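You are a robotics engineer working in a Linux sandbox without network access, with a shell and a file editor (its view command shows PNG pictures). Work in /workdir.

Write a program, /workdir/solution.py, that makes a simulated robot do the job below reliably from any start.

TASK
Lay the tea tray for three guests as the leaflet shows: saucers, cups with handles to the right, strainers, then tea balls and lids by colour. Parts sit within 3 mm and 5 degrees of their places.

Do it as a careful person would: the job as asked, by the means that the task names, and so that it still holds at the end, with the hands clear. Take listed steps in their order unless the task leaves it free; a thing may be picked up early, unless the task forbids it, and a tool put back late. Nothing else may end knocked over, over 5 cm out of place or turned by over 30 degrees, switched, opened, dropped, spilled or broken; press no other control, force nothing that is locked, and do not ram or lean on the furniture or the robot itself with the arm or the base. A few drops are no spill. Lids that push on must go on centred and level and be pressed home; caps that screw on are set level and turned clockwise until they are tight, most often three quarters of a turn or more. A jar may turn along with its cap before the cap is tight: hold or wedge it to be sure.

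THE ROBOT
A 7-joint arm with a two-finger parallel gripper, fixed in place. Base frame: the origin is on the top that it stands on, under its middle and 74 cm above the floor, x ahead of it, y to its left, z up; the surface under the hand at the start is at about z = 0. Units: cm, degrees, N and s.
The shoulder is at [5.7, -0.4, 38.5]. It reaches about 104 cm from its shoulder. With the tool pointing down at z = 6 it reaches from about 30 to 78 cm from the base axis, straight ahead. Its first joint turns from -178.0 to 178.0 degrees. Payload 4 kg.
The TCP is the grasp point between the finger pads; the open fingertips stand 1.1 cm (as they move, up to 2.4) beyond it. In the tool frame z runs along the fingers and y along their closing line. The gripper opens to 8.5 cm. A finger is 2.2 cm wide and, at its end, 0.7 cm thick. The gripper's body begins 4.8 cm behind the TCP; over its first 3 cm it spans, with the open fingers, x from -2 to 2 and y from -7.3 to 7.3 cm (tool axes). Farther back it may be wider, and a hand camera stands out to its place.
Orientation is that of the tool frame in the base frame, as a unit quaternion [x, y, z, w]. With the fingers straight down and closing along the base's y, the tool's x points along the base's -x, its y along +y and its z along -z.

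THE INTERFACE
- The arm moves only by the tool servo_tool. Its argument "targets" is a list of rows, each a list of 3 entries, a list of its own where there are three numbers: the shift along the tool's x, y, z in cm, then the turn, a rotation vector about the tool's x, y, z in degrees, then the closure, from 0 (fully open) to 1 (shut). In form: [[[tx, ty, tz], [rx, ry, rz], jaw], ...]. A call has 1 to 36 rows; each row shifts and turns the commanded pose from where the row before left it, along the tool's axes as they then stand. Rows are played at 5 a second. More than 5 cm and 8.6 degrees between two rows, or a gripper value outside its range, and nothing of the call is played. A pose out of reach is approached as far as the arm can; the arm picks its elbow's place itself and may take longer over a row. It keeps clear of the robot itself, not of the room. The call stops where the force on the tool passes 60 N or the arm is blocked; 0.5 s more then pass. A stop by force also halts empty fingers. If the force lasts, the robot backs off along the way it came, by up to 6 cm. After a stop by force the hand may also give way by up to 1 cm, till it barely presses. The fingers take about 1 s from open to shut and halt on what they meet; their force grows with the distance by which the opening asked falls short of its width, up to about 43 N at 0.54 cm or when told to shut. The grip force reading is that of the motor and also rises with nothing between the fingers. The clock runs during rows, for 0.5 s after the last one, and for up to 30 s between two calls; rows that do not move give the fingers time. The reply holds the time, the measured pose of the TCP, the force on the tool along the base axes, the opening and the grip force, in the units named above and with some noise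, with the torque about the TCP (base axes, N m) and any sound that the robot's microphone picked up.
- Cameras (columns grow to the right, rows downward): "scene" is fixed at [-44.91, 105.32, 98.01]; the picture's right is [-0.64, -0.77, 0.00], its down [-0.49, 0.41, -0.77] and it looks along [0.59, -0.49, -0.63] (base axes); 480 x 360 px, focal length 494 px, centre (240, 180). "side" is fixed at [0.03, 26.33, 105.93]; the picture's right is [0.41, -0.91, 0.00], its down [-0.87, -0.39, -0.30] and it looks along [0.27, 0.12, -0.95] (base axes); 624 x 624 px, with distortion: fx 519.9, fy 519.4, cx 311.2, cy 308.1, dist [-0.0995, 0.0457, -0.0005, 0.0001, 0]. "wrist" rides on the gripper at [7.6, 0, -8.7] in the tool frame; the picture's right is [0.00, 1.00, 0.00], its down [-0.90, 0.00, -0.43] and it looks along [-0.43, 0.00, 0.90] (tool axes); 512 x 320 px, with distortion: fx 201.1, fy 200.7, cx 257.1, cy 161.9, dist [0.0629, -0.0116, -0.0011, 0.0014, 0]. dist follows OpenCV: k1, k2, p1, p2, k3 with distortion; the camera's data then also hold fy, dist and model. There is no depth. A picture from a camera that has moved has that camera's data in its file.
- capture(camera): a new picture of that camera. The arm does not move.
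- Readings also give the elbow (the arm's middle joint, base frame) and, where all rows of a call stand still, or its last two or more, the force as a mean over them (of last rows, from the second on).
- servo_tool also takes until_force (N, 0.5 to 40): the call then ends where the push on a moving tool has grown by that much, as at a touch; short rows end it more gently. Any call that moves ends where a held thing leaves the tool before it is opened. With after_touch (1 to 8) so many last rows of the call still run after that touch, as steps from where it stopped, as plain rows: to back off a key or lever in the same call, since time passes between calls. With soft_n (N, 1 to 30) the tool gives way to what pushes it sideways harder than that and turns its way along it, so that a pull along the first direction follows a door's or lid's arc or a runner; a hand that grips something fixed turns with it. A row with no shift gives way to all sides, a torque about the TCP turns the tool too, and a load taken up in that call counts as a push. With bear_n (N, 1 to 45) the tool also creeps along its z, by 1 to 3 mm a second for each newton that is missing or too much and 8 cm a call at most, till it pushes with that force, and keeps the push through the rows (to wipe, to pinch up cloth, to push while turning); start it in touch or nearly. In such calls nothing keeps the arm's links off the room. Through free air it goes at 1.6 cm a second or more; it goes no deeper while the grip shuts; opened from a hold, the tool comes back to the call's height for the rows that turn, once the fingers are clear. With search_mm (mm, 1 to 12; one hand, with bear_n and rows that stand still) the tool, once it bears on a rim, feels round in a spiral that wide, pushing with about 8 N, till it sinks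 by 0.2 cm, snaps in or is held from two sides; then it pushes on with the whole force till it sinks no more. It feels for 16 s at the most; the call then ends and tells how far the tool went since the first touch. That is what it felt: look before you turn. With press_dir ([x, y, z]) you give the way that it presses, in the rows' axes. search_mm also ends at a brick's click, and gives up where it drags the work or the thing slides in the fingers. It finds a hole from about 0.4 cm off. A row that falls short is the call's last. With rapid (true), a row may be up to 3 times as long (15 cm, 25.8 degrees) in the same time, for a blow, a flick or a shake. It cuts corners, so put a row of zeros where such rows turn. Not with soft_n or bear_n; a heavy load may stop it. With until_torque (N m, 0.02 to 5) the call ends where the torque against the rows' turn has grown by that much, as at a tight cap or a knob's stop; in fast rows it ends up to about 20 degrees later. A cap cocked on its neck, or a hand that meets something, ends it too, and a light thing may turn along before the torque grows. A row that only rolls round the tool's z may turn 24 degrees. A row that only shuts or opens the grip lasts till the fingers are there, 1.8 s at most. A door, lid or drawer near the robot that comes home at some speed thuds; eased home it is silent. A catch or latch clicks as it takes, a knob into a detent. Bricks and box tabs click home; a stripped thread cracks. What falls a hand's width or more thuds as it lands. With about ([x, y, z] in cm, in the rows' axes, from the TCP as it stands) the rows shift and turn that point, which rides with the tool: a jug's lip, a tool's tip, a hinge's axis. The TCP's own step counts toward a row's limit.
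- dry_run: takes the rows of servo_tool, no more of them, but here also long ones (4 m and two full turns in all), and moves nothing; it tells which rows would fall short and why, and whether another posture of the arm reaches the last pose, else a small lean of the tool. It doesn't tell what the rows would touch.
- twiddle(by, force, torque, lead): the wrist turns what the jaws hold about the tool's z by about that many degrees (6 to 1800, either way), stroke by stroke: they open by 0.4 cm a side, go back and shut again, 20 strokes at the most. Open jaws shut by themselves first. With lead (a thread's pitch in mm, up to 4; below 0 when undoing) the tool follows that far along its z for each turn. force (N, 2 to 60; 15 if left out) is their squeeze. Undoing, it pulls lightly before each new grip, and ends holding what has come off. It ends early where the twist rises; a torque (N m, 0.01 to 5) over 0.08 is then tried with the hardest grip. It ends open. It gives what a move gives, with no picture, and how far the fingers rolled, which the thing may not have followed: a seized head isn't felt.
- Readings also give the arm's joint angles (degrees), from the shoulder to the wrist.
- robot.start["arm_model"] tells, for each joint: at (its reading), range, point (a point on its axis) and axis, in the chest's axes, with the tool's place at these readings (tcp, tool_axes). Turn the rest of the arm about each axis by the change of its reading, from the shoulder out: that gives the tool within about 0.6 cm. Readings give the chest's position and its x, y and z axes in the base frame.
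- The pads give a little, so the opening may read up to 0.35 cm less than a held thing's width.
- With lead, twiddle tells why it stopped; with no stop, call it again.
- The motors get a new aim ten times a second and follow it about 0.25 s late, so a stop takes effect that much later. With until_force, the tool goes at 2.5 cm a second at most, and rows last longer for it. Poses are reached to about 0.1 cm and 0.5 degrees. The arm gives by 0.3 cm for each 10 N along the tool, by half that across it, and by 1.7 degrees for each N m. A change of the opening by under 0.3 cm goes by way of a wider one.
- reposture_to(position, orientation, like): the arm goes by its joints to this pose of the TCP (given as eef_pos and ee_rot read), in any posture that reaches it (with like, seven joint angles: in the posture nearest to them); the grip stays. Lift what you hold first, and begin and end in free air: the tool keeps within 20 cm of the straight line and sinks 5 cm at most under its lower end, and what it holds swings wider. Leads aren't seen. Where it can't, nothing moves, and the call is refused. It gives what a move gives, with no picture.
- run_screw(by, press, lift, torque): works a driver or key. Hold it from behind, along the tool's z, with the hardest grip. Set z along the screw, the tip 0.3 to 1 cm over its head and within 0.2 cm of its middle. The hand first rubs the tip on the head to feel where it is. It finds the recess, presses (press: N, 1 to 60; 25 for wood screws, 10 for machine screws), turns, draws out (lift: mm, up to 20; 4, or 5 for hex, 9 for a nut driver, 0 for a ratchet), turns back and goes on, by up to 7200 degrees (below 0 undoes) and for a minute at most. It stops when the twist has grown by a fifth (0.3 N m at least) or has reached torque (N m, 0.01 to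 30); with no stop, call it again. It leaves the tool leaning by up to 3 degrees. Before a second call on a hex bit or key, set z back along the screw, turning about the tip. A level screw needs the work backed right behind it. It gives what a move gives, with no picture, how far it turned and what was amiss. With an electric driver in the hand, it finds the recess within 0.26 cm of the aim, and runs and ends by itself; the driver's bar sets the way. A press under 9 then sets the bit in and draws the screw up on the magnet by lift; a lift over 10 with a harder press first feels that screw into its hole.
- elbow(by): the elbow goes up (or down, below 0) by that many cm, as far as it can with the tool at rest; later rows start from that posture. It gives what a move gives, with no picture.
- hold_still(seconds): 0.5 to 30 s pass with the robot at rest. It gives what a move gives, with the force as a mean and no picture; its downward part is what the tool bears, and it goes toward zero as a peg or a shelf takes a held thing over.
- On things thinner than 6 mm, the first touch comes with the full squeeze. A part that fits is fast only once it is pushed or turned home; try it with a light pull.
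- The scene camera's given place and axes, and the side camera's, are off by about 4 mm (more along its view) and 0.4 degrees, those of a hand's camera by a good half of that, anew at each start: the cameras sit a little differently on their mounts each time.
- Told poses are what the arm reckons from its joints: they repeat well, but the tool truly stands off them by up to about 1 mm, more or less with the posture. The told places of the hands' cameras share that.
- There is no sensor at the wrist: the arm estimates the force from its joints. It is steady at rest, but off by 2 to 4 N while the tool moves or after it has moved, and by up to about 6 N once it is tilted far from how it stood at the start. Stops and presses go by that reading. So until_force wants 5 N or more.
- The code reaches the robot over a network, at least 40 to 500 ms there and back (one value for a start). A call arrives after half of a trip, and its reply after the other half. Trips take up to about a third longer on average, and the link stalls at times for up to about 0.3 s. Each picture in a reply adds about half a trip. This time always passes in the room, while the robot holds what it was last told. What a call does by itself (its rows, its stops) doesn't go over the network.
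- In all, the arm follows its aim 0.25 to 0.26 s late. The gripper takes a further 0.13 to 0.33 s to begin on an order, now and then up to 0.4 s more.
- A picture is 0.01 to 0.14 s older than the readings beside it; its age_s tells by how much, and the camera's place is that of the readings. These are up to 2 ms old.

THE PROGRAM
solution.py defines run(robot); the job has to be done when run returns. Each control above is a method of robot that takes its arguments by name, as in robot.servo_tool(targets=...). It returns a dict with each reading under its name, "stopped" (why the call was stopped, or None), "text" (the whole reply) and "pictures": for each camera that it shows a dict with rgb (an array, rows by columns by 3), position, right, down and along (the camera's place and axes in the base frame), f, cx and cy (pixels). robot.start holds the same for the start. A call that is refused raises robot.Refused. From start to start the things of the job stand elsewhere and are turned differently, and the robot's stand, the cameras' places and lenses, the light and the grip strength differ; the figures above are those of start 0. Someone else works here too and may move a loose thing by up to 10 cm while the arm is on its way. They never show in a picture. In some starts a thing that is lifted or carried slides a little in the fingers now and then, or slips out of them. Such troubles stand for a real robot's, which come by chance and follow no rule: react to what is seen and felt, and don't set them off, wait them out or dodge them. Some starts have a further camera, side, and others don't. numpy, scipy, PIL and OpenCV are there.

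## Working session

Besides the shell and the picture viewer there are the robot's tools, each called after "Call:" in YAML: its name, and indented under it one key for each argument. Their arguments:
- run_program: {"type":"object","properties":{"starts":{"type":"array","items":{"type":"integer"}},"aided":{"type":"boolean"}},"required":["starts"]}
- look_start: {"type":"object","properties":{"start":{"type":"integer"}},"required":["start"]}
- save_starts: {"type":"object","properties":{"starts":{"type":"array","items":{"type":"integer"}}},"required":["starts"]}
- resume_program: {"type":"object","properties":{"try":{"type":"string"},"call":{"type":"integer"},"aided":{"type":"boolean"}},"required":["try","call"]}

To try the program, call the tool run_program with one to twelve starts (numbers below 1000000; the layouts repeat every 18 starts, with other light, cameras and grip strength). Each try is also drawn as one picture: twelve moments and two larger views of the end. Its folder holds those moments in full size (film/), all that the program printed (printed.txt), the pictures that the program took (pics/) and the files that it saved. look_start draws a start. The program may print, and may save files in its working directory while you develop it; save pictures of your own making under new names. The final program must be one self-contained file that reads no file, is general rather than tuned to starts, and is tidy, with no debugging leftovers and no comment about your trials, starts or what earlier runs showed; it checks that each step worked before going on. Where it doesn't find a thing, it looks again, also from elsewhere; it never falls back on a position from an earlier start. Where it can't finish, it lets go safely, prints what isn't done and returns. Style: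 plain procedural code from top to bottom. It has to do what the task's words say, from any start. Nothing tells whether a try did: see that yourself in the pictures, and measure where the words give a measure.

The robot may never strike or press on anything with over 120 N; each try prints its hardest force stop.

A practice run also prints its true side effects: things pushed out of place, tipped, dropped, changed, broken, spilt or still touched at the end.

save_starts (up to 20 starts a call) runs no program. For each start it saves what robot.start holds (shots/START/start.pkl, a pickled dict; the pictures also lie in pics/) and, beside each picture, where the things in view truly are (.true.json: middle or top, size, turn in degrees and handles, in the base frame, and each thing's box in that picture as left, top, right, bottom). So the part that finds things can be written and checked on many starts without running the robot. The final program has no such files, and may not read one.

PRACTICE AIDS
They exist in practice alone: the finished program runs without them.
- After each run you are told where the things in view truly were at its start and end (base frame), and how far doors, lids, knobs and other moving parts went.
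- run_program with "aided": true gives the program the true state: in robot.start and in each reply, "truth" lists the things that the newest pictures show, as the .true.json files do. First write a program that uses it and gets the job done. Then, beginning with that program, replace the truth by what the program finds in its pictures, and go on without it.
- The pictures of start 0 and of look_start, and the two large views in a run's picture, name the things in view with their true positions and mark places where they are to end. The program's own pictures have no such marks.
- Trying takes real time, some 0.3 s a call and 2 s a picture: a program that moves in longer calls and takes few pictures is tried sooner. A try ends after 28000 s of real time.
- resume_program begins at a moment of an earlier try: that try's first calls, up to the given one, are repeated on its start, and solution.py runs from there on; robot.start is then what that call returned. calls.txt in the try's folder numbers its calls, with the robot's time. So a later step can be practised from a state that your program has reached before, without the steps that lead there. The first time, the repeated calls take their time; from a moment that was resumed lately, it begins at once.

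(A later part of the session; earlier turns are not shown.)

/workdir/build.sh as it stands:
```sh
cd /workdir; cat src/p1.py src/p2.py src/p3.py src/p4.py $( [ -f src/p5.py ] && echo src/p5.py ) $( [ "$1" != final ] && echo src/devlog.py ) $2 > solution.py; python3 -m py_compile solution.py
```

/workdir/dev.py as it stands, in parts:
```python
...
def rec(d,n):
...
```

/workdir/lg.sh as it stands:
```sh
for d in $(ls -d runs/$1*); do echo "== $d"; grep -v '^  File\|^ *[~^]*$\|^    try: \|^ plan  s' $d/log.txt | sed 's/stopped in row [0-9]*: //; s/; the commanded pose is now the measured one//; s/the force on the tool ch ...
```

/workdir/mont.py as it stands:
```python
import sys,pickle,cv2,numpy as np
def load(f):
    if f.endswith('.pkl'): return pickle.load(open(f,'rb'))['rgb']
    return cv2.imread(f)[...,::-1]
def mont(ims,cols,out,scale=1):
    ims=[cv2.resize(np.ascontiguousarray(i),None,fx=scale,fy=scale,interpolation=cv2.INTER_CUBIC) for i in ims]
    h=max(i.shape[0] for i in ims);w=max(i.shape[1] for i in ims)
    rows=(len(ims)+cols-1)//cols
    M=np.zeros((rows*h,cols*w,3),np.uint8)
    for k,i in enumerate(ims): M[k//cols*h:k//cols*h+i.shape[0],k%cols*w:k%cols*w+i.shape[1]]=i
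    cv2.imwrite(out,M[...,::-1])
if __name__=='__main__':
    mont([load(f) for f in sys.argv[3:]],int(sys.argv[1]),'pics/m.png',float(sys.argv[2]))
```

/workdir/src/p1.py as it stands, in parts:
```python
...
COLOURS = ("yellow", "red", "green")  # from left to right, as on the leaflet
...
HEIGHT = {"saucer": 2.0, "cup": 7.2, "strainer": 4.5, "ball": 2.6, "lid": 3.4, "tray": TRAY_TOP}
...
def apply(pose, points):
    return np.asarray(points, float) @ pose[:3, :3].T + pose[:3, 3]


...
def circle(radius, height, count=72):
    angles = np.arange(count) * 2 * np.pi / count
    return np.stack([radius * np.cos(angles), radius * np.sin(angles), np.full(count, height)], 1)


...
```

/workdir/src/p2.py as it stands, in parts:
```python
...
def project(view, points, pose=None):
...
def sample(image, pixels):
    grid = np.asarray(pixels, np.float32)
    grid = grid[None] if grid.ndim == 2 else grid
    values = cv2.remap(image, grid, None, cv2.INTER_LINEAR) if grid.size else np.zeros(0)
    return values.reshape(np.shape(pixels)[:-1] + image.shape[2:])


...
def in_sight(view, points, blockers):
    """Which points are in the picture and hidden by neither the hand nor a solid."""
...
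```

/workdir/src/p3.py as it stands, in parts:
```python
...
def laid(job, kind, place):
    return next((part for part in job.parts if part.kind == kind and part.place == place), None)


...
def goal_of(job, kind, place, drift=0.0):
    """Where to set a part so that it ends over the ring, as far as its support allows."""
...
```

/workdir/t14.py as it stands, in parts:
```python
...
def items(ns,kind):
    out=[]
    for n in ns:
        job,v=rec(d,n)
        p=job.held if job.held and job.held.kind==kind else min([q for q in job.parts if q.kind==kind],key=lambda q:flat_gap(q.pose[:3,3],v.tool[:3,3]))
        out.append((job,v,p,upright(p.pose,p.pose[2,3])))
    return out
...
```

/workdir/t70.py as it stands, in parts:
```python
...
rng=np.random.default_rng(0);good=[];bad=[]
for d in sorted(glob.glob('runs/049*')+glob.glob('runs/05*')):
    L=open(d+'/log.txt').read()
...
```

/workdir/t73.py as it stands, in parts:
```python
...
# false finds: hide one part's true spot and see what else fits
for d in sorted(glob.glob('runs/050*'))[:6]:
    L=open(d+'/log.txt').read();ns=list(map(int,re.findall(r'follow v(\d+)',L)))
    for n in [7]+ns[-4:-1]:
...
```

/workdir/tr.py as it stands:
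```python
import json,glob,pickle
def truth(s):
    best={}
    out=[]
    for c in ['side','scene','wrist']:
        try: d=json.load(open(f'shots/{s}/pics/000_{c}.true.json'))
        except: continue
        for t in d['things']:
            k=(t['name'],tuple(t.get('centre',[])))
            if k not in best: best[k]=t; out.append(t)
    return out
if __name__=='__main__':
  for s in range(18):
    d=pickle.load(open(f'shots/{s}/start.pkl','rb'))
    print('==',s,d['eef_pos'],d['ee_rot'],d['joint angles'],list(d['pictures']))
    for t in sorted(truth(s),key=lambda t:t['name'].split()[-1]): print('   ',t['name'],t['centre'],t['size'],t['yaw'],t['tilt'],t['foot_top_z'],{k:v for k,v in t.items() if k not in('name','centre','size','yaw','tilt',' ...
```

Call:
resume_program:
  try: "051_start427"
  call: 526
  aided: true

```text
start 427: the program ran to its end; ended at 2129 s after 487 calls; force stops 0; side effects: none; picture: runs/053_start427/film.png
truly, at the start (base frame, cm): bamboo tea tray middle [37.8, 40.0, 2.4], turned -90.0 degrees; saucer middle [41.8, 75.0, 1.9], turned -90.0 degrees; yellow tea cup middle [31.3, 5.2, 4.5], turned -90.0 degrees; tea strainer middle [29.8, 16.8, 3.2], turned 84.0 degrees; yellow tea ball middle [22.7, 61.7, 2.2], turned -56.0 degrees; yellow cup lid middle [25.8, 38.4, 2.6], turned 55.0 degrees; saucer middle [29.3, 75.0, 1.9], turned -90.0 degrees; red tea cup middle [42.1, 17.9, 4.5], turned -173.0 degrees; tea strainer middle [22.3, 19.0, 3.2], turned -90.0 degrees; red tea ball middle [16.1, 65.4, 2.2], turned 148.0 degrees; red cup lid middle [8.0, 38.2, 1.7], turned -68.0 degrees; saucer middle [40.3, 63.5, 1.9], turned -90.0 degrees; green tea cup middle [42.3, 5.2, 4.5], turned -90.0 degrees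; tea strainer middle [22.8, 4.5, 3.2], turned 86.0 degrees; green tea ball middle [31.1, 64.9, 2.2], turned -79.0 degrees; green cup lid middle [23.2, 51.4, 2.6], turned 147.0 degrees
truly, at the end (base frame, cm): bamboo tea tray middle [37.9, 40.0, 2.4], turned -90.0 degrees; saucer middle [37.7, 29.6, 2.5], turned -155.0 degrees; yellow tea cup middle [37.6, 49.2, 5.9], turned -90.0 degrees; tea strainer middle [37.7, 50.4, 8.1], turned 133.0 degrees; yellow tea ball middle [37.7, 50.4, 7.6], turned -76.0 degrees; yellow cup lid middle [37.7, 50.3, 11.4], turned 42.0 degrees; saucer middle [37.6, 40.0, 2.5], turned -112.0 degrees; red tea cup middle [37.7, 38.8, 5.9], turned -90.0 degrees; tea strainer middle [37.6, 40.0, 8.1], turned -81.0 degrees; red tea ball middle [36.7, 39.9, 7.6], turned 120.0 degrees; red cup lid middle [37.7, 40.0, 11.4], turned -55.0 degrees; saucer middle [37.6, 50.4, 2.5], turned -153.0 degrees; green tea cup middle [37.7, 28.3, 5.9], turned -90.0 degrees; tea strainer middle [22.8, 4.5, 3.2], turned 86.0 degrees; green tea ball middle [37.7, 29.6, 5.2], turned -103.0 degrees; green cup lid middle [37.0, 6.0, 2.6], turned 87.0 degrees
Looking again: the green lid did not come to rest at the right height.
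Looking again: the green lid did not come to rest at the right height.
Looking again: the green lid did not come to rest at the right height.
Looking again: the green lid did not come to rest at the right height.
Looking again: the green lid did not come to rest at the right height.
Looking again: the green lid did not come to rest at the right height.
Looking again: the green lid did not come to rest at the right height.
Looking again: the strainer has shifted.
Looking again: the green lid did not come to rest at the right height.
Looking again: the green lid did not come to rest at the right height.
Looking again: the green lid did not come to rest at the right height.
Looking again: the green lid did not come to rest at the right height.
Not done: lid for the green guest.
```

```bash
cd /workdir && sh lg.sh 053 | cut -c1-190 | head -50; python3 resume.py 051_start432 85
```

```text
== runs/053_start427
 follow v2 s0.95/1.60 [37.68 39.95] -90.02 [0.04 0.04]
 review lost ['yellow lid', 'red lid', 'green lid', 'yellow ball', 'red ball', 'green ball'] v2 li0.26/2.0 li0.03/1.8 ba0.13/1.5 ba0.00/1.4 ba0.00/1.4 st0.46/2.0 st0.54/2.0 cu0.53/0.7
 follow v4 s0.95/1.60 [37.7 39.95] -90.03 [0.02 0. ]
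 review lost [] v4 st0.57/2.0
HOVER yellow ball [22.6 61.7 0.9] polar [75. 64. 4. 1. 0. -0.] t 1110.0 [ 41 35 -13 95 10 51 -118]
 refit yellow ball v5 s0.96/1.00 d [ 0.13 -0.03 0.01] err [ 0.04 -0.07 0.01] tilt 0.0/0
 held v6 0.98 d [ 0.09 0.04 -0.08] [-0. 0. -0.] err [ 0.1 -0.04 0.14] tilt 0.5/1 gap 2.56 0.8
 held v7 0.87 d [ 0.02 -0. -0.04] [-0. -0. 0.] err [ 0.06 -0.05 0.2 ] tilt 0.1/1 gap 2.56 0.7
 refit strainer v7 s0.75/1.00 d [0.07 0.06 0.01] err [-0.02 -0.02 0.04] tilt 0.0/0
 INPLACE strainer [ 0. -0.07] tilt 0.0 
 held v8 0.97 d [-0.04 0. 0.05] [ 0. 0. -0.] err [ 0.1 -0.06 0.14] tilt 0.5/1 gap 2.56 1.0
 centre [0.02 0.02 0.03] 0 
 seated yellow ball v9 s0.98/1.00 d [-0.02 -0.03 0. ] err [-0. -0.06 -0.02] tilt 0.1/1
 INPLACE yellow ball [ 0. -0.01] tilt 0.1 
ASIDE red lid
HOVER red lid [38.2 40.3 11.4] polar [52. 53. 16. 1. -8. 9.] t 1145.3 [ 39 53 -37 79 34 59 -38]
 refit red lid v10 s0.76/0.99 d [-0.04 0.06 0.13] err [-0.13 -0.05 -0.36] tilt 23.3/20
 held v11 0.91 d [ 0.04 -0.13 -0.16] [0. 0. 0.] err [ 0.01 -0.15 -0.15] tilt 23.5/20 gap 1.6 23.0
 PUTAWAY red lid
 spare [36.89 9.06 0.9 ] tilt 0 cost [0.12] [16. 32. 5. 53. 10. -7.]
 held v12 0.96 d [ 0. -0. 0.02] [0. 0. 0.] err [-0.01 -0.08 -0.17] tilt 0.4/5 gap 1.6 22.8
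 touch -0.20 [1.2, -0.3, -1.0] [16. 32. 5. 53. 10. -7.]
 follow v14 s0.00/0.00 [37.7 39.95] -90.03 [0. 0.]
 found [] v14
 review lost [] v14 
 found [] v14
HOVER red ball [16.1 65.4 0.9] polar [81. 66. 4. -1. 0. 0.] t 1208.0 [ -43 59 -111 118 53 92 39]
 refit red ball v15 s0.98/1.00 d [ 0.03 -0.12 0.01] err [ 0.06 -0.07 0.01] tilt 0.0/0
 held v16 0.99 d [ 0.05 0.04 -0.05] [ 0. -0. -0.] err [ 0.1 -0.06 0.1 ] tilt 0.7/2 gap 2.56 0.9
 held v17 0.98 d [ 0.03 -0. -0.05] [ 0. 0. -0.] err [ 0.08 -0.03 0.12] tilt 0.5/2 gap 2.56 0.8
 refit strainer v17 s0.83/1.00 d [-0.07 -0.13 0.04] err [ 0.03 -0.09 0.11] tilt 0.0/0
 INPLACE strainer [ 0.08 -0.14] tilt 0.0 
 held v18 0.97 d [ 0.02 0. -0.02] [ 0. -0. -0.] err [ 0.08 -0.02 0.11] tilt 0.5/2 gap 2.56 0.8
 centre [0.02 0. 0.04] 0 
 seated red ball v19 s0.91/1.00 d [-0.1 -0.03 0. ] err [ 0.03 -0.06 0.04] tilt 0.0/4
 INPLACE red ball [ 0.01 -0.07] tilt 0.0 
HOVER green ball [31.2 65. 0.9] polar [69. 70. 4. -1. 0. 0.] t 1251.6 [ 49 6 -3 120 0 54 -7]
 refit green ball v20 s0.89/1.00 d [-0.04 -0.16 0.01] err [ 0.05 -0.09 0.01] tilt 0.0/0
 held v21 0.94 d [ 0.12 0.04 -0.06] [-0. 0. 0.] err [0.14 0.04 0.15] tilt 0.9/1 gap 2.56 0.7
 held v22 0.98 d [-0.01 0. 0.01] [-0. 0. -0.] err [ 0.09 -0.02 0.09] tilt 0.3/0 gap 2.56 1.2
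 refit strainer v22 s0.58/1.00 d [ 0.03 0.11 -0.03] err [ 0.14 -10.33 -0.01] tilt 0.0/0
 INPLACE strainer [ 0.03 -0.07] tilt 0.0 
 held v23 0.98 d [ 0.02 0. -0.03] [-0. 0. 0.] err [ 0.09 -0.07 0.1 ] tilt 0.3/0 gap 2.56 0.4
 centre [ 0.02 0.02 -0.06] 0 
 seated green ball v24 s0.70/1.00 d [ 0.14 0.15 -0. ] err [0.22 0.13 2.35] tilt 0.1/0
 INPLACE green ball [-0.18 0.22] tilt 0.1 
 follow v26 s0.95/1.57 [37.68 39.94] -90.02 [-0.02 -0.01]
 review lost [] v26 ba0.67/1.0 st0.69/1.0 st0.59/1.5
 found [] v26
call 285
```

```bash
cd /workdir && cat > t75.py <<'EOF'
exec(open('dev.py').read())
import re
def bare(job, place, views):
    cup, tones = goal_of(job, "cup", place), []
    rims = apply(cup, [circle(radius, HEIGHT["cup"]) for radius in (2.65, 2.83, 3.0)])
    for view in views:
        far = (rims[0] - cup[:3, 3])[:, :2] @ (cup[:2, 3] - view.pose[:2, 3]) > 0
        tone = sample(view.tones[COLOURS[place]], project(view, rims)).max(0)
        tones += list(tone[far & in_sight(view, rims[1], ())])
    return (np.mean(tones) if tones else -1), len(tones)
A={'support':[],'check':[],'empty':[]}
for d in sorted(glob.glob('runs/049*')+glob.glob('runs/050*')+glob.glob('runs/053*')):
    L=open(d+'/log.txt').read()
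    for n in map(int,re.findall(r'held v\d+ [^\n]*\n  refit  strainer v(\d+)',L)):
        job,v=rec(d,n)
        if not job.held or job.held.kind not in('ball','lid'): continue
        pl=COLOURS.index(job.held.colour);A['support'].append((*bare(job,pl,[v]),d[5:],n,job.held.kind))
    for n in map(int,re.findall(r'follow v(\d+)',L)):
        if n<8: continue
        job,v=rec(d,n);vs=[rec(d,n-1)[1],v]
        for pl in range(3):
            if laid(job,'cup',pl) and not laid(job,'lid',pl): A['check' if laid(job,'strainer',pl) else 'empty'].append((*bare(job,pl,vs),d[5:],n,pl))
for k,a in A.items():
    a=sorted([x for x in a if x[0]>=0],reverse=k!='empty');print(k,len(a),[(round(float(x[0]),2),*x[1:]) for x in a if '053' not in x[2]][:6],'| 053:',[round(float(x[0]),2) for x in a if '053' in x[2]][:14])
EOF
python3 t75.py
```

```text
support 112 [(0.12, 36, '050_start410', 90, 'lid'), (0.05, 36, '050_start403', 108, 'lid'), (0.04, 36, '050_start403', 102, 'lid'), (0.04, 36, '049_start218', 99, 'lid'), (0.04, 36, '050_start416', 93, 'lid'), (0.03, 36, '049_start207', 88, 'lid')] | 053: [0.97, 0.91, 0.91, 0.91, 0.9, 0.9, 0.9, 0.9, 0.9, 0.89, 0.89, 0.88, 0.88, 0.0]
check 144 [(0.47, 72, '050_start411', 85, 2), (0.23, 55, '049_start218', 86, 2), (0.22, 56, '050_start416', 80, 2), (0.21, 55, '050_start401', 81, 2), (0.21, 68, '050_start411', 85, 1), (0.21, 55, '049_start207', 75, 2)] | 053: [0.95, 0.94, 0.93, 0.93, 0.93, 0.93, 0.92, 0.92, 0.92, 0.92, 0.91, 0.91, 0.91, 0.9]
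empty 71 [(0.46, 53, '050_start403', 41, 0), (0.46, 57, '050_start403', 47, 0), (0.46, 56, '049_start114', 41, 0), (0.47, 55, '049_start212', 53, 0), (0.47, 52, '049_start115', 41, 0), (0.47, 56, '050_start400', 46, 0)] | 053: [0.59, 0.92, 0.93]
```

```bash
cd /workdir && wc -l src/*.py && cat build.sh && grep -n "shows_bare_rim" src/*.py
```

```text
   17 src/collect.py
   75 src/devlog.py
  420 src/p1.py
  341 src/p2.py
  395 src/p3.py
  352 src/p4.py
  265 src/p5.py
   14 src/x1.py
   31 src/x2.py
 1910 total
cd /workdir; cat src/p1.py src/p2.py src/p3.py src/p4.py $( [ -f src/p5.py ] && echo src/p5.py ) $( [ "$1" != final ] && echo src/devlog.py ) $2 > solution.py; python3 -m py_compile solution.py
src/p3.py:206:def shows_bare_rim(job, place, views):
src/p3.py:227:    return laid(job, RESTS[kind][0], place) and not (kind == "strainer" and shows_bare_rim(job, place, views))
```

```bash
cd /workdir && cat src/p4.py
```

```text
# ---------------------------------------------------------------- choosing grips

# The opening on the way in, and the width that is held.
OPENING = {"saucer": FULL_GAP, "cup": 7.8, "strainer": 7.2, "ball": 4.2, "lid": 3.4}
WIDTH = {"saucer": 8.4, "cup": 6.0, "strainer": 5.8, "ball": 2.6, "lid": 1.54}
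# The opening that is asked for where the full squeeze would shoot a part out or crush it.
SQUEEZE = {"saucer": 8.0, "ball": 2.515}
SAUCER_FACETS = 16
FIRM_GAP = 8.28  # a saucer that reads narrower has begun to slide out
# The height at which the pads meet a part, and how far the fingertips pass that point.
CONTACT = {"saucer": (1.65, 0.5), "cup": (5.8, 1.5), "strainer": (4.4, 0.5), "ball": (1.35, 0.5),
           "lid": (2.5, 0.5)}
LEANS, SAUCER_LEANS = (-24, -12, 0, 12, 24), (0, 10, 20, 30, 37, 43)
SAUCER_CHORD = 0.9  # a saucer is wider than the hand opens, so it is held this far off its middle
SAUCER_RUN = 1.3  # the fingers come down this much farther out and then slide in
LYING, OVERTURNED = 45, 100  # a part that is tilted by more lies on its side, or on its top
MOST_TRIES = 12
OFF_RING = {"saucer": 0.13, "cup": 0.13, "strainer": 0.14, "lid": 0.15}  # passes at the first try
SIDES = np.arange(0, 360, 4)
SPINS = np.array([turn(z=side) for side in SIDES])


def held_as(part):
    """The kind whose width the fingers meet. A lid that lies on its knob is held across, like a cup."""
    return "cup" if part.kind == "lid" and tilt_of(part.pose) > OVERTURNED else part.kind


def grasp(kind, lean, height, bite):
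    """The tool's pose in a part's frame, with the camera towards its x."""
    x, edge = (-SAUCER_CHORD, -1.1) if kind == "saucer" else (0, 0)
    if kind == "saucer":  # the lower edge of a leaning finger has to stay off the ground
        bite = min(bite, (height - 0.15 - 2.2 * np.sin(np.radians(lean))) / np.cos(np.radians(lean)))
    return shift(x, 0, height) @ hand_down(0, lean) @ shift(edge, 0, bite - fingertip(WIDTH[kind]))


def usual_grasps(kind):
    """Grasps from above, a row for each lean and a column for each side, and what the lean costs."""
    leans = np.array(SAUCER_LEANS if kind == "saucer" else LEANS)
    grasps = np.array([SPINS @ grasp(kind, lean, *CONTACT[kind]) for lean in leans])
    return grasps, np.abs(leans)[:, None] / 40


def way_out(kind, holds):
    """Tool poses in the part's frame, from the grasp on, that take the open fingers off it."""
    back = -unit(holds[..., :3, 0] * [1, 1, 0]) * (SAUCER_RUN if kind == "saucer" else 0)
    ways = np.array([holds] * 4)
    for way, length in zip(ways[1:], (0, 1.8, 6)):
        way[..., :3, 3] += back - length * holds[..., :3, 2]
    return ways


def effort(job, part, poses, holds):
    """How hard it is to hold a part at these poses by these grasps."""
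    poses, holds = np.broadcast_arrays(poses, holds)
    ways = way_out(part.kind, holds).reshape(4, -1, 4, 4)
    tools = poses.reshape(-1, 4, 4) @ ways
    cost = strain(tools).reshape(4, -1).max(0)
    room = np.full(len(cost), 3.0)
    balls, solids = hand_balls(WIDTH[held_as(part)], OPENING[held_as(part)]), obstacles(job, part)
    for way, tool in zip(ways, tools):
        fine = (cost < BARRED) & (room > -0.1)
        room[fine] = np.minimum(room[fine], clearance(solids, balls, tool[fine]))
        if part.kind == "cup":
            room[fine] = np.minimum(room[fine], clearance([box(np.eye(4), HANDLE_BOX)], balls, way[fine]))
    cost += 1.5 * np.maximum(1.2 - room, 0) ** 2 + 0.05 * (3 - room) + BARRED * (room <= -0.1)
    return cost.reshape(poses.shape[:-2])


def release_pose(kind, goal):
    """Where a part is let go. The fingers do not fit into a strainer, so a ball drops from its rim."""
    return shift(z=RESTS[kind][2] - 0.4) @ goal if kind == "ball" else goal


def repeats(part, grasps):
    """For each grasp, how many like it have failed on this part."""
    turned = bearing((part.pose @ grasps)[..., :3, 0])[..., None] - part.failed
    folds = (2, SAUCER_FACETS) if part.kind == "saucer" else (2,)
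    return np.mean([(np.cos(np.radians(fold * turned)) > -0.5).sum(-1) for fold in folds], axis=0)


def choose_grasp(job, part, goal):
    """The best grasp that serves both where the part is and at its goal, and its cost."""
    grasps, cost = usual_grasps(part.kind)
    there = effort(job, part, release_pose(part.kind, goal), grasps)
    if part.kind == "cup":
        there += 0.5 * (np.abs(wrap(SIDES)) > 90)  # the camera does not see the handle
    else:
        there = there.min(1, keepdims=True)
    cost = cost + there + effort(job, part, part.pose, grasps) + repeats(part, grasps)
    return grasps.reshape(-1, 4, 4)[cost.argmin()], cost.min()


# ---------------------------------------------------------------- taking and setting down

def clear_above(job, tool, least=0):
    """The lowest pose straight above this one where the hand and its load are well clear."""
    heights = least + np.arange(14)
    poses = np.array([shift(z=height) @ tool for height in heights])
    room = room_for(job, loaded_balls(job), poses)
    return poses[np.argmax(np.minimum(room, 2.2) - heights / 100)]


def rise(job):
    move(job, clear_above(job, tool_pose(job), 0.1), 1.2)


def refit(job, part, guess, view, give=STIFF):
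    """Fit a part close to where it is taken to be; `give` is how far it may have tilted."""
    twist = 5 if part.kind == "cup" else STIFF
    tilt = STIFF if part.kind == "ball" else 3 if 1 < tilt_of(guess) < 179 else give
    spread, axes = [0.7, 0.7, 0.05 if tilt == STIFF else 0.15, tilt, tilt, twist], swing_to(UP, guess[:3, 2])
    if abs(tilt_of(guess) - 90) < 30:
        spread, axes = [0.7, 0.7, 0.05, twist, 1, 5], turn(z=bearing(guess[:3, 2]))
    return fit(part, guess, [view], spread, (10, 6, 3, 2), blockers_for(job, part, guess), axes)


def seated(job, part, place):
    """The part's pose if it stood level at the height of its place."""
    height = goal_of(job, part.kind, place)[2, 3]
    return shift(*middle(part.kind, part.pose)[:2], height) @ turn(z=bearing(part.pose[:3, 0]))


def see_seated(job, part, place, view):
    """Measure a part that is in or near its place."""
    if part.kind == "ball":
        return fit_seated(job, part, place, [view])
    return plainest([refit(job, part, seated(job, part, place), view), refit(job, part, part.pose, view, 2)])


def fit_held(job, view, slid):
    """The held part may have slid down, or also forward, or also have swung. A ball rolls either way."""
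    part, guess = job.held, view.tool @ shift(z=slid) @ job.grip
    axes = swing_to(view.tool[:3, 2], -guess[:3, 2]) @ view.tool
    twist = 3 if part.kind == "cup" else STIFF
    freedoms = [(0.5, STIFF)] if part.kind == "ball" else [(0.01, STIFF), (0.5, STIFF), (0.5, 3)]
    spreads = [[forward, 0.2, 0.4, swing / 2, swing, twist] for forward, swing in freedoms]
    return plainest([best_of(fit(part, guess, [view.unloaded], spread, reaches, (), axes)
                             for reaches in ((3, 2, 2), (12, 7, 4, 2, 2))) for spread in spreads])


def see_held(job):
    """Take a picture and measure in it how the part lies in the fingers."""
    part, view = job.held, look(job)
    found = fit_held(job, view, 0)
    if found.score < 0.65:
        found = best_of([found, fit_held(job, view, 0.7), fit_held(job, view, 1.4)])
    grip = inverse(view.tool) @ found.pose
    if part.kind == "ball":
        gone = found.score < 0.45 or np.linalg.norm(grip[:3, 3] - job.grip[:3, 3]) > 0.9
    else:
        gone = view.gap < SQUEEZE.get(part.kind, 0.8) + 0.1
    if gone:
        part.pose = job.held = None
        raise Trouble(f"the {name_of(part)} is not in the fingers")
    if found.score < 0.45:
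        raise Trouble(f"the {name_of(part)} does not lie in the fingers as it should")
    job.grip, job.sight = grip, view
    return view


def holds_firm(job):
    """Whether the part that has just been lifted has stayed where it was gripped."""
    kind, before = job.held.kind, job.grip
    try:
        see_held(job)
    except Trouble:
        return False
    if len(job.held.failed) > 3:  # a poor grip is better than none
        return True
    if kind == "saucer" and (job.now["finger_gap"] < FIRM_GAP or tilt_of(job.grip @ inverse(before)) > 5):
        return False
    return middle(kind, job.grip)[2] - middle(kind, before)[2] < 0.6 or tilt_of(job.held.pose) > LYING


def hover(job, part, hold):
    """Go over a part with the fingers open and look at it once more."""
    travel(job, part.pose @ way_out(part.kind, hold)[-1], OPENING[held_as(part)])
    view, before = look(job), part.pose
    found = plainest([refit(job, part, guess, view) for guess in either_way(part, before, [view])])
    if found.score < 0.92 and tilt_of(before) < LYING and before[2, 3] < 2:
        afresh = fit_standing(job, part, before, [view])
        found = afresh if afresh.score > found.score + 0.08 else found
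    found.score += 0.1 * (tilt_of(before) > LYING)  # steel on its side mirrors the ground
    part.pose = found.pose if believed(found) else None
    part.refuted = [middle(part.kind, before)] if found.score < 0.3 and found.seen > 0.5 else []
    if part.pose is None or flat_gap(part.pose[:3, 3], before[:3, 3]) > 1.2:
        raise Trouble(f"the {name_of(part)} is not where it was")
    if np.linalg.norm(turn_of(inverse(before) @ part.pose)) > 20:
        raise Trouble(f"the {name_of(part)} is not turned as it was")


def take(job, part, hold):
    """From over a part, grip it, lift it a little to see that the grip holds, and lift it clear."""
    way = part.pose @ way_out(part.kind, hold)[::-1]
    part.failed.append(bearing(way[3][:3, 0]))  # until the grip proves to hold
    if play(job, paced([tool_pose(job), *way[:3]], 0.5) + paced(way[2:], 0.2) + [way[3]], until_force=8):
        raise Trouble(f"the fingers met something on the way to the {name_of(part)}")
    set_gap(job, SQUEEZE.get(part.kind, 0))
    grip = inverse(tool_pose(job)) @ part.pose
    grip[1, 3] -= apply(grip, [0, 0, hold[2, 3]])[1]
    job.held, job.grip = part, grip
    move(job, shift(z=1.4) @ way[3], 0.7)
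    if not holds_firm(job):
        if job.held:
            play(job, paced([tool_pose(job), way[3]], 0.3), until_force=6)
            job.held, job.grip = part, grip
            let_go(job)
        raise Trouble(f"the grip on the {name_of(part)} has not held")
    part.failed.clear()
    rise(job)


def lower(job, seat, slack):
    """Lower the held part until it rests, which must be within `slack` of the seat's height."""
    near = shift(z=slack) @ seat
    rows = paced([tool_pose(job), near], 0.25) + paced([near, shift(z=-slack - 0.4) @ seat], 0.1)
    part, stopped = job.held, play(job, rows, until_force=6)
    if not stopped or not job.held or tool_pose(job)[2, 3] > near[2, 3]:
        raise Trouble(f"the {name_of(part)} did not come to rest at the right height")


def centre(job, aim):
    """Nudge the held part until it is right over its place; the joints stick and slip a little."""
    spot = middle(job.held.kind, aim @ job.grip)
    for _ in range(8):
        if flat_gap(middle(job.held.kind, tool_pose(job) @ job.grip), spot) < 0.035:
            break
        if play(job, [aim], until_force=6):
            break
    if not job.held:
        raise Trouble("the part has left the fingers")


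def let_go(job):
    """Open the fingers and draw them off the part."""
    part, opening = job.held, OPENING[held_as(job.held)]
    part.pose, job.held = tool_pose(job) @ job.grip, None
    way = part.pose @ way_out(part.kind, inverse(job.grip))
    set_gap(job, opening)
    follow(job, [way[:3]], 0.5)
    move(job, way[3])


# ---------------------------------------------------------------- laying the tray

def see_support(job, kind, place, view):
    """Measure what the part in the hand is to rest on."""
    below = RESTS[kind][0]
    support = laid(job, below, place)
    if below == "tray":
        found = fit_tray(job, job.tray, [view], [0.5, 0.5, STIFF, 0.1], (8, 5, 3, 2),
                         solids_of(resting(job)) + tray_solids(job)[1:])
    else:
        found = refit(job, support, support.pose, view)
    if found.score < (0.35 if below == "tray" else GOOD) or found.seen < 0.3:
        raise Trouble(f"the {below} is not where it was")
    if below != "tray":
        agree = flat_gap(found.pose[:3, 3], support.pose[:3, 3]) < 0.25
        support.pose = between(support.pose, found.pose, 0.5 if agree else 1)
        if not in_place(job, support, place, MOST_TRIES):
            support.place = None
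            raise Trouble(f"the {name_of(support)} has shifted")
    elif flat_gap(found.pose[:3, 3], job.tray[:3, 3]) > 0.25:
        if found.score < GOOD:
            raise Trouble("the tray seems to have shifted")
        job.tray = found.pose


def tool_for(job, goal, side):
    """The tool pose that puts the held part at the goal, a round one with the camera at `side`."""
    hold = inverse(job.grip)
    if job.held.kind == "cup":
        return goal @ hold
    return shift(*goal[:3, 3]) @ turn(z=side - bearing(hold[:3, 0])) @ hold


def lookout(job, goal, seat):
    """A tool pose beside the seat from which the camera sees past the held part to its support."""
    below, _, depth = RESTS[job.held.kind]
    rim = apply(goal, circle(RADIUS.get(below, RING_RADIUS), depth))
    others = [part for part in resting(job) if flat_gap(part.pose[:3, 3], goal[:3, 3]) > 2]
    blockers, plans = tray_solids(job)[1:] + solids_of(others), []
    for back in (4.5, 7, 9.5, 12):
        tool = clear_above(job, shift(*-back * unit(seat[:3, 0] * [1, 1, 0])) @ seat, 1.5)
        view = changed(job.sight, tool=tool, pose=tool @ job.mount)
        plans.append((strain(tool)[0] + back / 25 - 2 * in_sight(view, rim, blockers).mean(), tool))
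    return min(plans, key=lambda plan: plan[0])[1]


def choose_side(job, place):
    """The best bearing of the camera for laying the held part, or None if the grip does not serve."""
    goal = release_pose(job.held.kind, goal_of(job, job.held.kind, place))
    spun = np.array([tool_for(job, goal, side) for side in SIDES]) @ job.grip
    cost = effort(job, job.held, spun, inverse(job.grip))
    return SIDES[cost.argmin()] if cost.min() < BARRED else None


def lay(job, place, side):
    """Carry the held part to its place, seat it, let go and see where it has come to rest.

    How far it drifts from the hand as it is let go is allowed for with the next one of its kind.
    """
    part, kind = job.held, job.held.kind
    over, goal = shift(z=RESTS[kind][2] + 0.4), goal_of(job, kind, place)
    heading = turn(z=bearing(tool_for(job, goal, side)[:3, 0]))
    travel(job, lookout(job, goal, over @ tool_for(job, goal, side)))
    see_support(job, kind, place, see_held(job))
    goal = goal_of(job, kind, place, apply(heading, job.drift[kind]))
    above = shift(z=1) @ over @ tool_for(job, goal, side)
    follow(job, [[tool_pose(job), shift(z=tool_pose(job)[2, 3] - above[2, 3]) @ above, above]], 2)
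    see_held(job)
    seat = tool_for(job, goal, side)
    if kind == "ball":
        lowest = apply(seat, hand_balls(WIDTH[kind])[:, :3])[:, 2].min()
        aim = shift(z=goal[2, 3] + RESTS[kind][2] + 0.25 - lowest) @ seat
        move(job, aim, 0.4)
    else:
        move(job, over @ seat, 0.4)
        lower(job, seat, 0.5)
        aim = shift(z=tool_pose(job)[2, 3] - seat[2, 3] + 0.08) @ seat
    centre(job, aim)
    let_go(job)
    part.pose = seated(job, part, place)
    view = look_from(job, middle(kind, part.pose), 19) if kind == "ball" else look(job)
    released, found = part.pose, see_seated(job, part, place, view)
    part.pose = found.pose if believed(found) else None
    if part.pose is None:
        raise Trouble(f"the {name_of(part)} does not show in its place")
    if found.score > 0.75:
        drift = apply(inverse(heading), middle(kind, part.pose) - middle(kind, released)) * [1, 1, 0]
        job.drift[kind] = (job.drift[kind] + limited(drift, 2 * PLAY)) / 2


def in_place(job, part, place, tries):
    """Whether a part sits as it should; after several tries the margin to the limits is less."""
    goal = goal_of(job, part.kind, place)
    off = middle(part.kind, part.pose) - middle(part.kind, goal)
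    if part.kind == "ball":
        return np.linalg.norm(off) < 1.5
    from_ring = flat_gap(middle(part.kind, part.pose), ring_of(job, place))
    twist = twist_of(job, part.pose) * (part.kind == "cup")
    return (from_ring < min(OFF_RING[part.kind] + 0.02 * tries, 0.3) and abs(off[2]) < 0.5
            and max(twist, tilt_of(part.pose)) < min(2.6 + 0.35 * tries, 4.6))


def accept(job, part, place, tries):
    """Count a part as laid if it sits as it should."""
    if in_place(job, part, place, tries):
        part.pose, part.place = seated(job, part, place), place
    return part.place is not None
```

```bash
cd /workdir && cat src/p5.py
```

```text
# ---------------------------------------------------------------- when a part is awkward or lost

# Grasps across a cup or strainer that is not upright: leans, and heights from the rim down.
STEEP_LEANS, STEEP_DEPTHS = (45, 57, 70, 90, 125, -125, -90), (-0.2, 0.6, 1.4, 2.7)
LID_RIM = 0.95  # the height at which a lid is widest
SPARE_PLACES = level_grid(np.arange(-8, 35, 3), np.arange(-16, 5, 3)).reshape(-1, 3)  # on the mat


def spare_places(job, part):
    """The roomiest free places on the mat."""
    places = apply(job.room, SPARE_PLACES + MAT_TOP * UP)
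    room = distance(tray_solids(job) + solids_of(resting(job, part)), places + 1.5 * UP, 12)
    order = np.argsort(-room)[:14]
    return places[order][room[order] > min(RADIUS[part.kind] + 3.5, room.max() - 0.1)]


def rest_for(kind, hold, lying):
    """A part's pose on the ground at the origin: upright, or on its side under the hand."""
    if not lying:
        return np.eye(4)
    down = np.cross(hold[:3, 1], UP)
    rest = turn(y=ON_SIDE[kind][0]) @ turn(z=-bearing(down * np.sign(down @ hold[:3, 2] + 1e-9)))
    rest = shift(*-middle(kind, rest)) @ rest
    return shift(z=-part_balls(kind, rest)[:, 2].min()) @ rest


def choose_spare_place(job, part, holds):
    """For each grasp the best pose on a spare place, and its cost. Upright is best."""
    places = np.array([shift(*place) @ SPINS[::5] for place in spare_places(job, part)])
    goals, costs = [], []
    for lying in (False, True) if held_as(part) in RIMS else (False,):
        goals.append(places.reshape(-1, 1, 4, 4) @ [rest_for(part.kind, hold, lying) for hold in holds])
        outward = (unit(goals[-1][..., :2, 3] - SHOULDER[:2]) * goals[-1][..., :2, 2]).sum(-1)
        # A part that lies with its mouth to the robot is the hardest to stand up.
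        costs.append(effort(job, part, goals[-1], holds) + lying * (5 - 3 * np.minimum(outward, 0)))
    goals, costs = np.concatenate(goals), np.concatenate(costs)
    return goals[costs.argmin(0), np.arange(len(holds))], costs.min(0)


def put_away(job):
    """Set the held part down on a spare place."""
    (goal,), (cost,) = choose_spare_place(job, job.held, inverse(job.grip)[None])
    if cost >= BARRED:
        raise Trouble(f"there is no room to set the {name_of(job.held)} down")
    travel(job, clear_above(job, goal @ inverse(job.grip), 2))
    see_held(job)
    move(job, shift(z=1.5) @ goal @ inverse(job.grip), 1)
    lower(job, goal @ inverse(job.grip), 1.0)
    let_go(job)


def aside_grasp(job, part):
    """The best grasp for taking a part to a spare place, or None."""
    grasps, cost = usual_grasps(part.kind)
    if tilt_of(part.pose) > LYING and held_as(part) in RIMS:
        heights = [LID_RIM] if part.kind == "lid" else HEIGHT[part.kind] - np.array(STEEP_DEPTHS)
        grasps = np.array([SPINS @ grasp(held_as(part), lean, height, 0.9)
                           for lean in STEEP_LEANS for height in heights])
        cost = 0
    cost = cost + effort(job, part, part.pose, grasps) + repeats(part, grasps)
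    holds, cost = grasps[np.arange(len(grasps)), cost.argmin(1)], cost.min(1)
    holds, cost = holds[cost < BARRED], cost[cost < BARRED]
    if len(holds):
        cost = cost + choose_spare_place(job, part, holds)[1]
    return holds[cost.argmin()] if (cost < BARRED).any() else None


def set_aside(job, part):
    """Stand a part on a spare place, or failing that lay it there so that it can be stood up."""
    hold = aside_grasp(job, part)
    if hold is None:
        part.pose = part.place = None  # it may not be where it seemed to be
        raise Trouble(f"the hand cannot get at the {name_of(part)}")
    hover(job, part, hold)
    part.place = None
    take(job, part, hold)
    put_away(job)


def hemming(job, part):
    """The fewest neighbours that have to go, in that order, for the hand to get at a part."""
    spot = middle(part.kind, part.pose)
    near = [other for other in resting(job, part) if flat_gap(other.pose[:3, 3], spot) < 12]
    stacks = [[]] + [sorted((other for other in near if flat_gap(other.pose[:3, 3], base.pose[:3, 3]) < 2
                             and other.pose[2, 3] >= base.pose[2, 3]), key=lambda other: -other.pose[2, 3])
                     for base in near]
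    for stack in sorted(stacks, key=len):
        rest = [other for other in job.parts if not any(other is gone for gone in stack)]
        if aside_grasp(changed(job, parts=rest), part) is not None:
            return [other for other in stack if other.kind != "ball" or len(stack) == 1]
    return []


def dig_out(job, part):
    """Set a part aside, and before it the neighbours that hem it in. A ball stays in its strainer."""
    for other in hemming(job, part) + [part]:
        set_aside(job, other)
    look_again(job)


def review(job, views):
    """Follow every part that the pictures show shifted, and forget those that they do not show."""
    sound = set()  # where the top of a stack is in its place, so is the rest
    for part in sorted(resting(job), key=lambda part: -part.pose[2, 3]):
        if part.place in sound:
            continue
        twist = 3 if part.kind == "cup" else STIFF
        found = fit(part, part.pose, views, [0.4, 0.4, 0.05, 0.5, 0.5, twist], (5, 3, 2),
                    blockers_for(job, part, part.pose), swing_to(UP, part.pose[:3, 2]))
        shifted = flat_gap(found.pose[:3, 3], part.pose[:3, 3]) > 0.35
        if found.seen > 0.6 and found.score < 0.4:
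            part.pose = part.place = None
        elif found.seen > 0.6 and found.score > 0.7 and shifted:
            part.pose, part.place = found.pose, part.place if part.kind == "ball" else None
        elif believed(found) and part.place is not None and part.kind != "ball":
            sound.add(part.place)


def look_again(job):
    """Get clear, see what still is where it was, and find the rest."""
    if job.held:
        with suppress(Trouble):
            see_held(job)
    if not job.held:
        set_gap(job, min(job.now["finger_gap"] + 1.5, FULL_GAP))
    spot, side = tool_pose(job)[:3, 3] * [1, 1, 0] + 2 * UP, bearing(tool_pose(job)[:3, 0])
    with suppress(Trouble):
        move(job, clear_above(job, tool_pose(job), 4), 1.2)
    if not job.held:
        set_gap(job, FULL_GAP)
    unwind(job)
    views = [look_from(job, spot, 30, side + swing) for swing in (0, 90)]
    follow_tray(job, views, 0.4)
    find_parts(job, views)  # a part that has dropped may hide another
    review(job, views)
    find_parts(job, views)
    search(job, views, TRAY_VIEWS[:1] + TABLE_VIEWS + WIDER_VIEWS)


# ---------------------------------------------------------------- the job

def in_the_way(job, part, pose):
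    """The highest other part that rests at or over this pose of the part."""
    under = ["ball"] + list(RESTS)[:list(RESTS).index(part.kind)]
    near = [other for other in resting(job, part) if (other.place is None or other.kind not in under)
            and flat_gap(middle(other.kind, other.pose), pose[:3, 3]) < RADIUS[part.kind] + 1
            and middle(other.kind, other.pose)[2] > pose[2, 3] + 0.3]
    return max(near, key=lambda other: other.pose[2, 3], default=None)


def do_step(job, kind, place, tries):
    """One try at bringing a part of this kind to this place, or at clearing the way for that."""
    goal = goal_of(job, kind, place)
    fitting = [part for part in job.parts if part.kind == kind and part.place is None
               and part.colour in (None, COLOURS[place]) and part.pose is not None]
    part = job.held
    if part and not any(part is other for other in fitting):
        return put_away(job)
    if not part:
        if not fitting:
            raise Trouble(f"no {kind} is to be seen")
        unwind(job)
        near = [part for part in fitting if flat_gap(part.pose[:3, 3], goal[:3, 3]) < 6]
        hold, cost, part = min(((*choose_grasp(job, part, goal), part) for part in near or fitting),
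                               key=lambda plan: plan[1])
        if near and tilt_of(part.pose) < LYING:
            found = see_seated(job, part, place, look_from(job, middle(kind, part.pose), 20))
            part.pose = found.pose if believed(found) else part.pose
            if accept(job, part, place, tries):
                return None
        blocker = in_the_way(job, part, part.pose) or in_the_way(job, part, goal)
        if blocker or cost >= BARRED or tilt_of(part.pose) > LYING:
            return dig_out(job, blocker or part)
        hover(job, part, hold)
        take(job, part, hold)
    side = choose_side(job, place)
    if side is None or in_the_way(job, part, goal):
        return put_away(job)
    lay(job, place, side)
    return accept(job, part, place, tries)


def next_step(job, tries):
    """The first step in the leaflet's order that is still to be done and can be."""
    for index, kind in enumerate(RESTS):
        for place in range(3):
            ready = all(laid(job, earlier, place) for earlier in list(RESTS)[:index])
            if ready and not laid(job, kind, place) and tries[kind, place] < MOST_TRIES:
                return kind, place
    return None


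def check_tray(job):
    """Look at the whole tray, which creeps a little as it is laid, and at what stands on it."""
    views = look_round(job, CHECK_VIEWS)
    follow_tray(job, views)
    review(job, views)
    find_parts(job, views)
    for cup in filter(None, (laid(job, "cup", place) for place in range(3))):
        found = plainest([fit(cup, guess, views, [0.1, 0.1, STIFF, STIFF, STIFF, 8], (6, 3, 2),
                              blockers_for(job, cup, guess))
                          for guess in either_way(cup, cup.pose, views)])
        if found.score > GOOD and found.seen > 0.15 and twist_of(job, found.pose) > 4.5:
            cup.pose, cup.place = found.pose, None


def lay_all(job):
    """Do step after step, look again after any trouble, and check the tray after each kind of part."""
    tries, troubled, checked = Counter(), False, "saucer"
    for _ in range(200):
        step = next_step(job, tries)
        stage = step[0] if step else "end"
        try:
            if troubled:
                troubled, checked = False, None
                look_again(job)
            elif checked != stage:
                checked = stage
                check_tray(job)
            elif step:
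                tries[step] += 1
                do_step(job, *step, tries[step] - 1)
            else:
                return
        except (Trouble, job.robot.Refused) as trouble:
            print(f"Looking again: {trouble}.")
            troubled = step is not None


def finish(job):
    """Set down what is still held, take the hand clear and tell what is not done."""
    with suppress(Trouble, job.robot.Refused):
        if job.held:
            put_away(job)
    with suppress(Trouble, job.robot.Refused):
        if job.held:
            play(job, paced([tool_pose(job), shift(z=-tool_pose(job)[2, 3]) @ tool_pose(job)], 0.4),
                 until_force=6)
        if job.held:
            let_go(job)
        move(job, shift(z=5) @ tool_pose(job))
    missing = [f"{kind} for the {COLOURS[place]} guest" for kind in RESTS for place in range(3)
               if not laid(job, kind, place)]
    print(f"Not done: {', '.join(missing)}." if missing else "The tray is laid.")


def run(robot):
    parts = [SimpleNamespace(kind=kind, colour=None if kind in ("saucer", "strainer") else colour,
                             pose=None, place=None, failed=[], refuted=[])
             for kind in BANDS for colour in COLOURS]
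    picture = robot.start["pictures"]["wrist"]
    job = SimpleNamespace(robot=robot, now=robot.start, jaw=0.0, held=None, grip=None, parts=parts,
                          limits=np.transpose(robot.start["arm_model"]["range"]),
                          drift={kind: np.zeros(3) for kind in RESTS},
                          grey=grey_of([picture]), leaflet=shift(y=LEAFLET_FOOT) @ turn(x=-LEAFLET_LEAN))
    job.camera_offset = picture["position"] - apply(tool_pose(job), LENS)
    job.mount = job.told_mount = inverse(tool_pose(job)) @ shift(*-job.camera_offset) @ camera_pose(picture)
    try:
        survey(job)
        lay_all(job)
    except (Trouble, robot.Refused) as trouble:
        print(f"Stopped: {trouble}.")
    finish(job)
```

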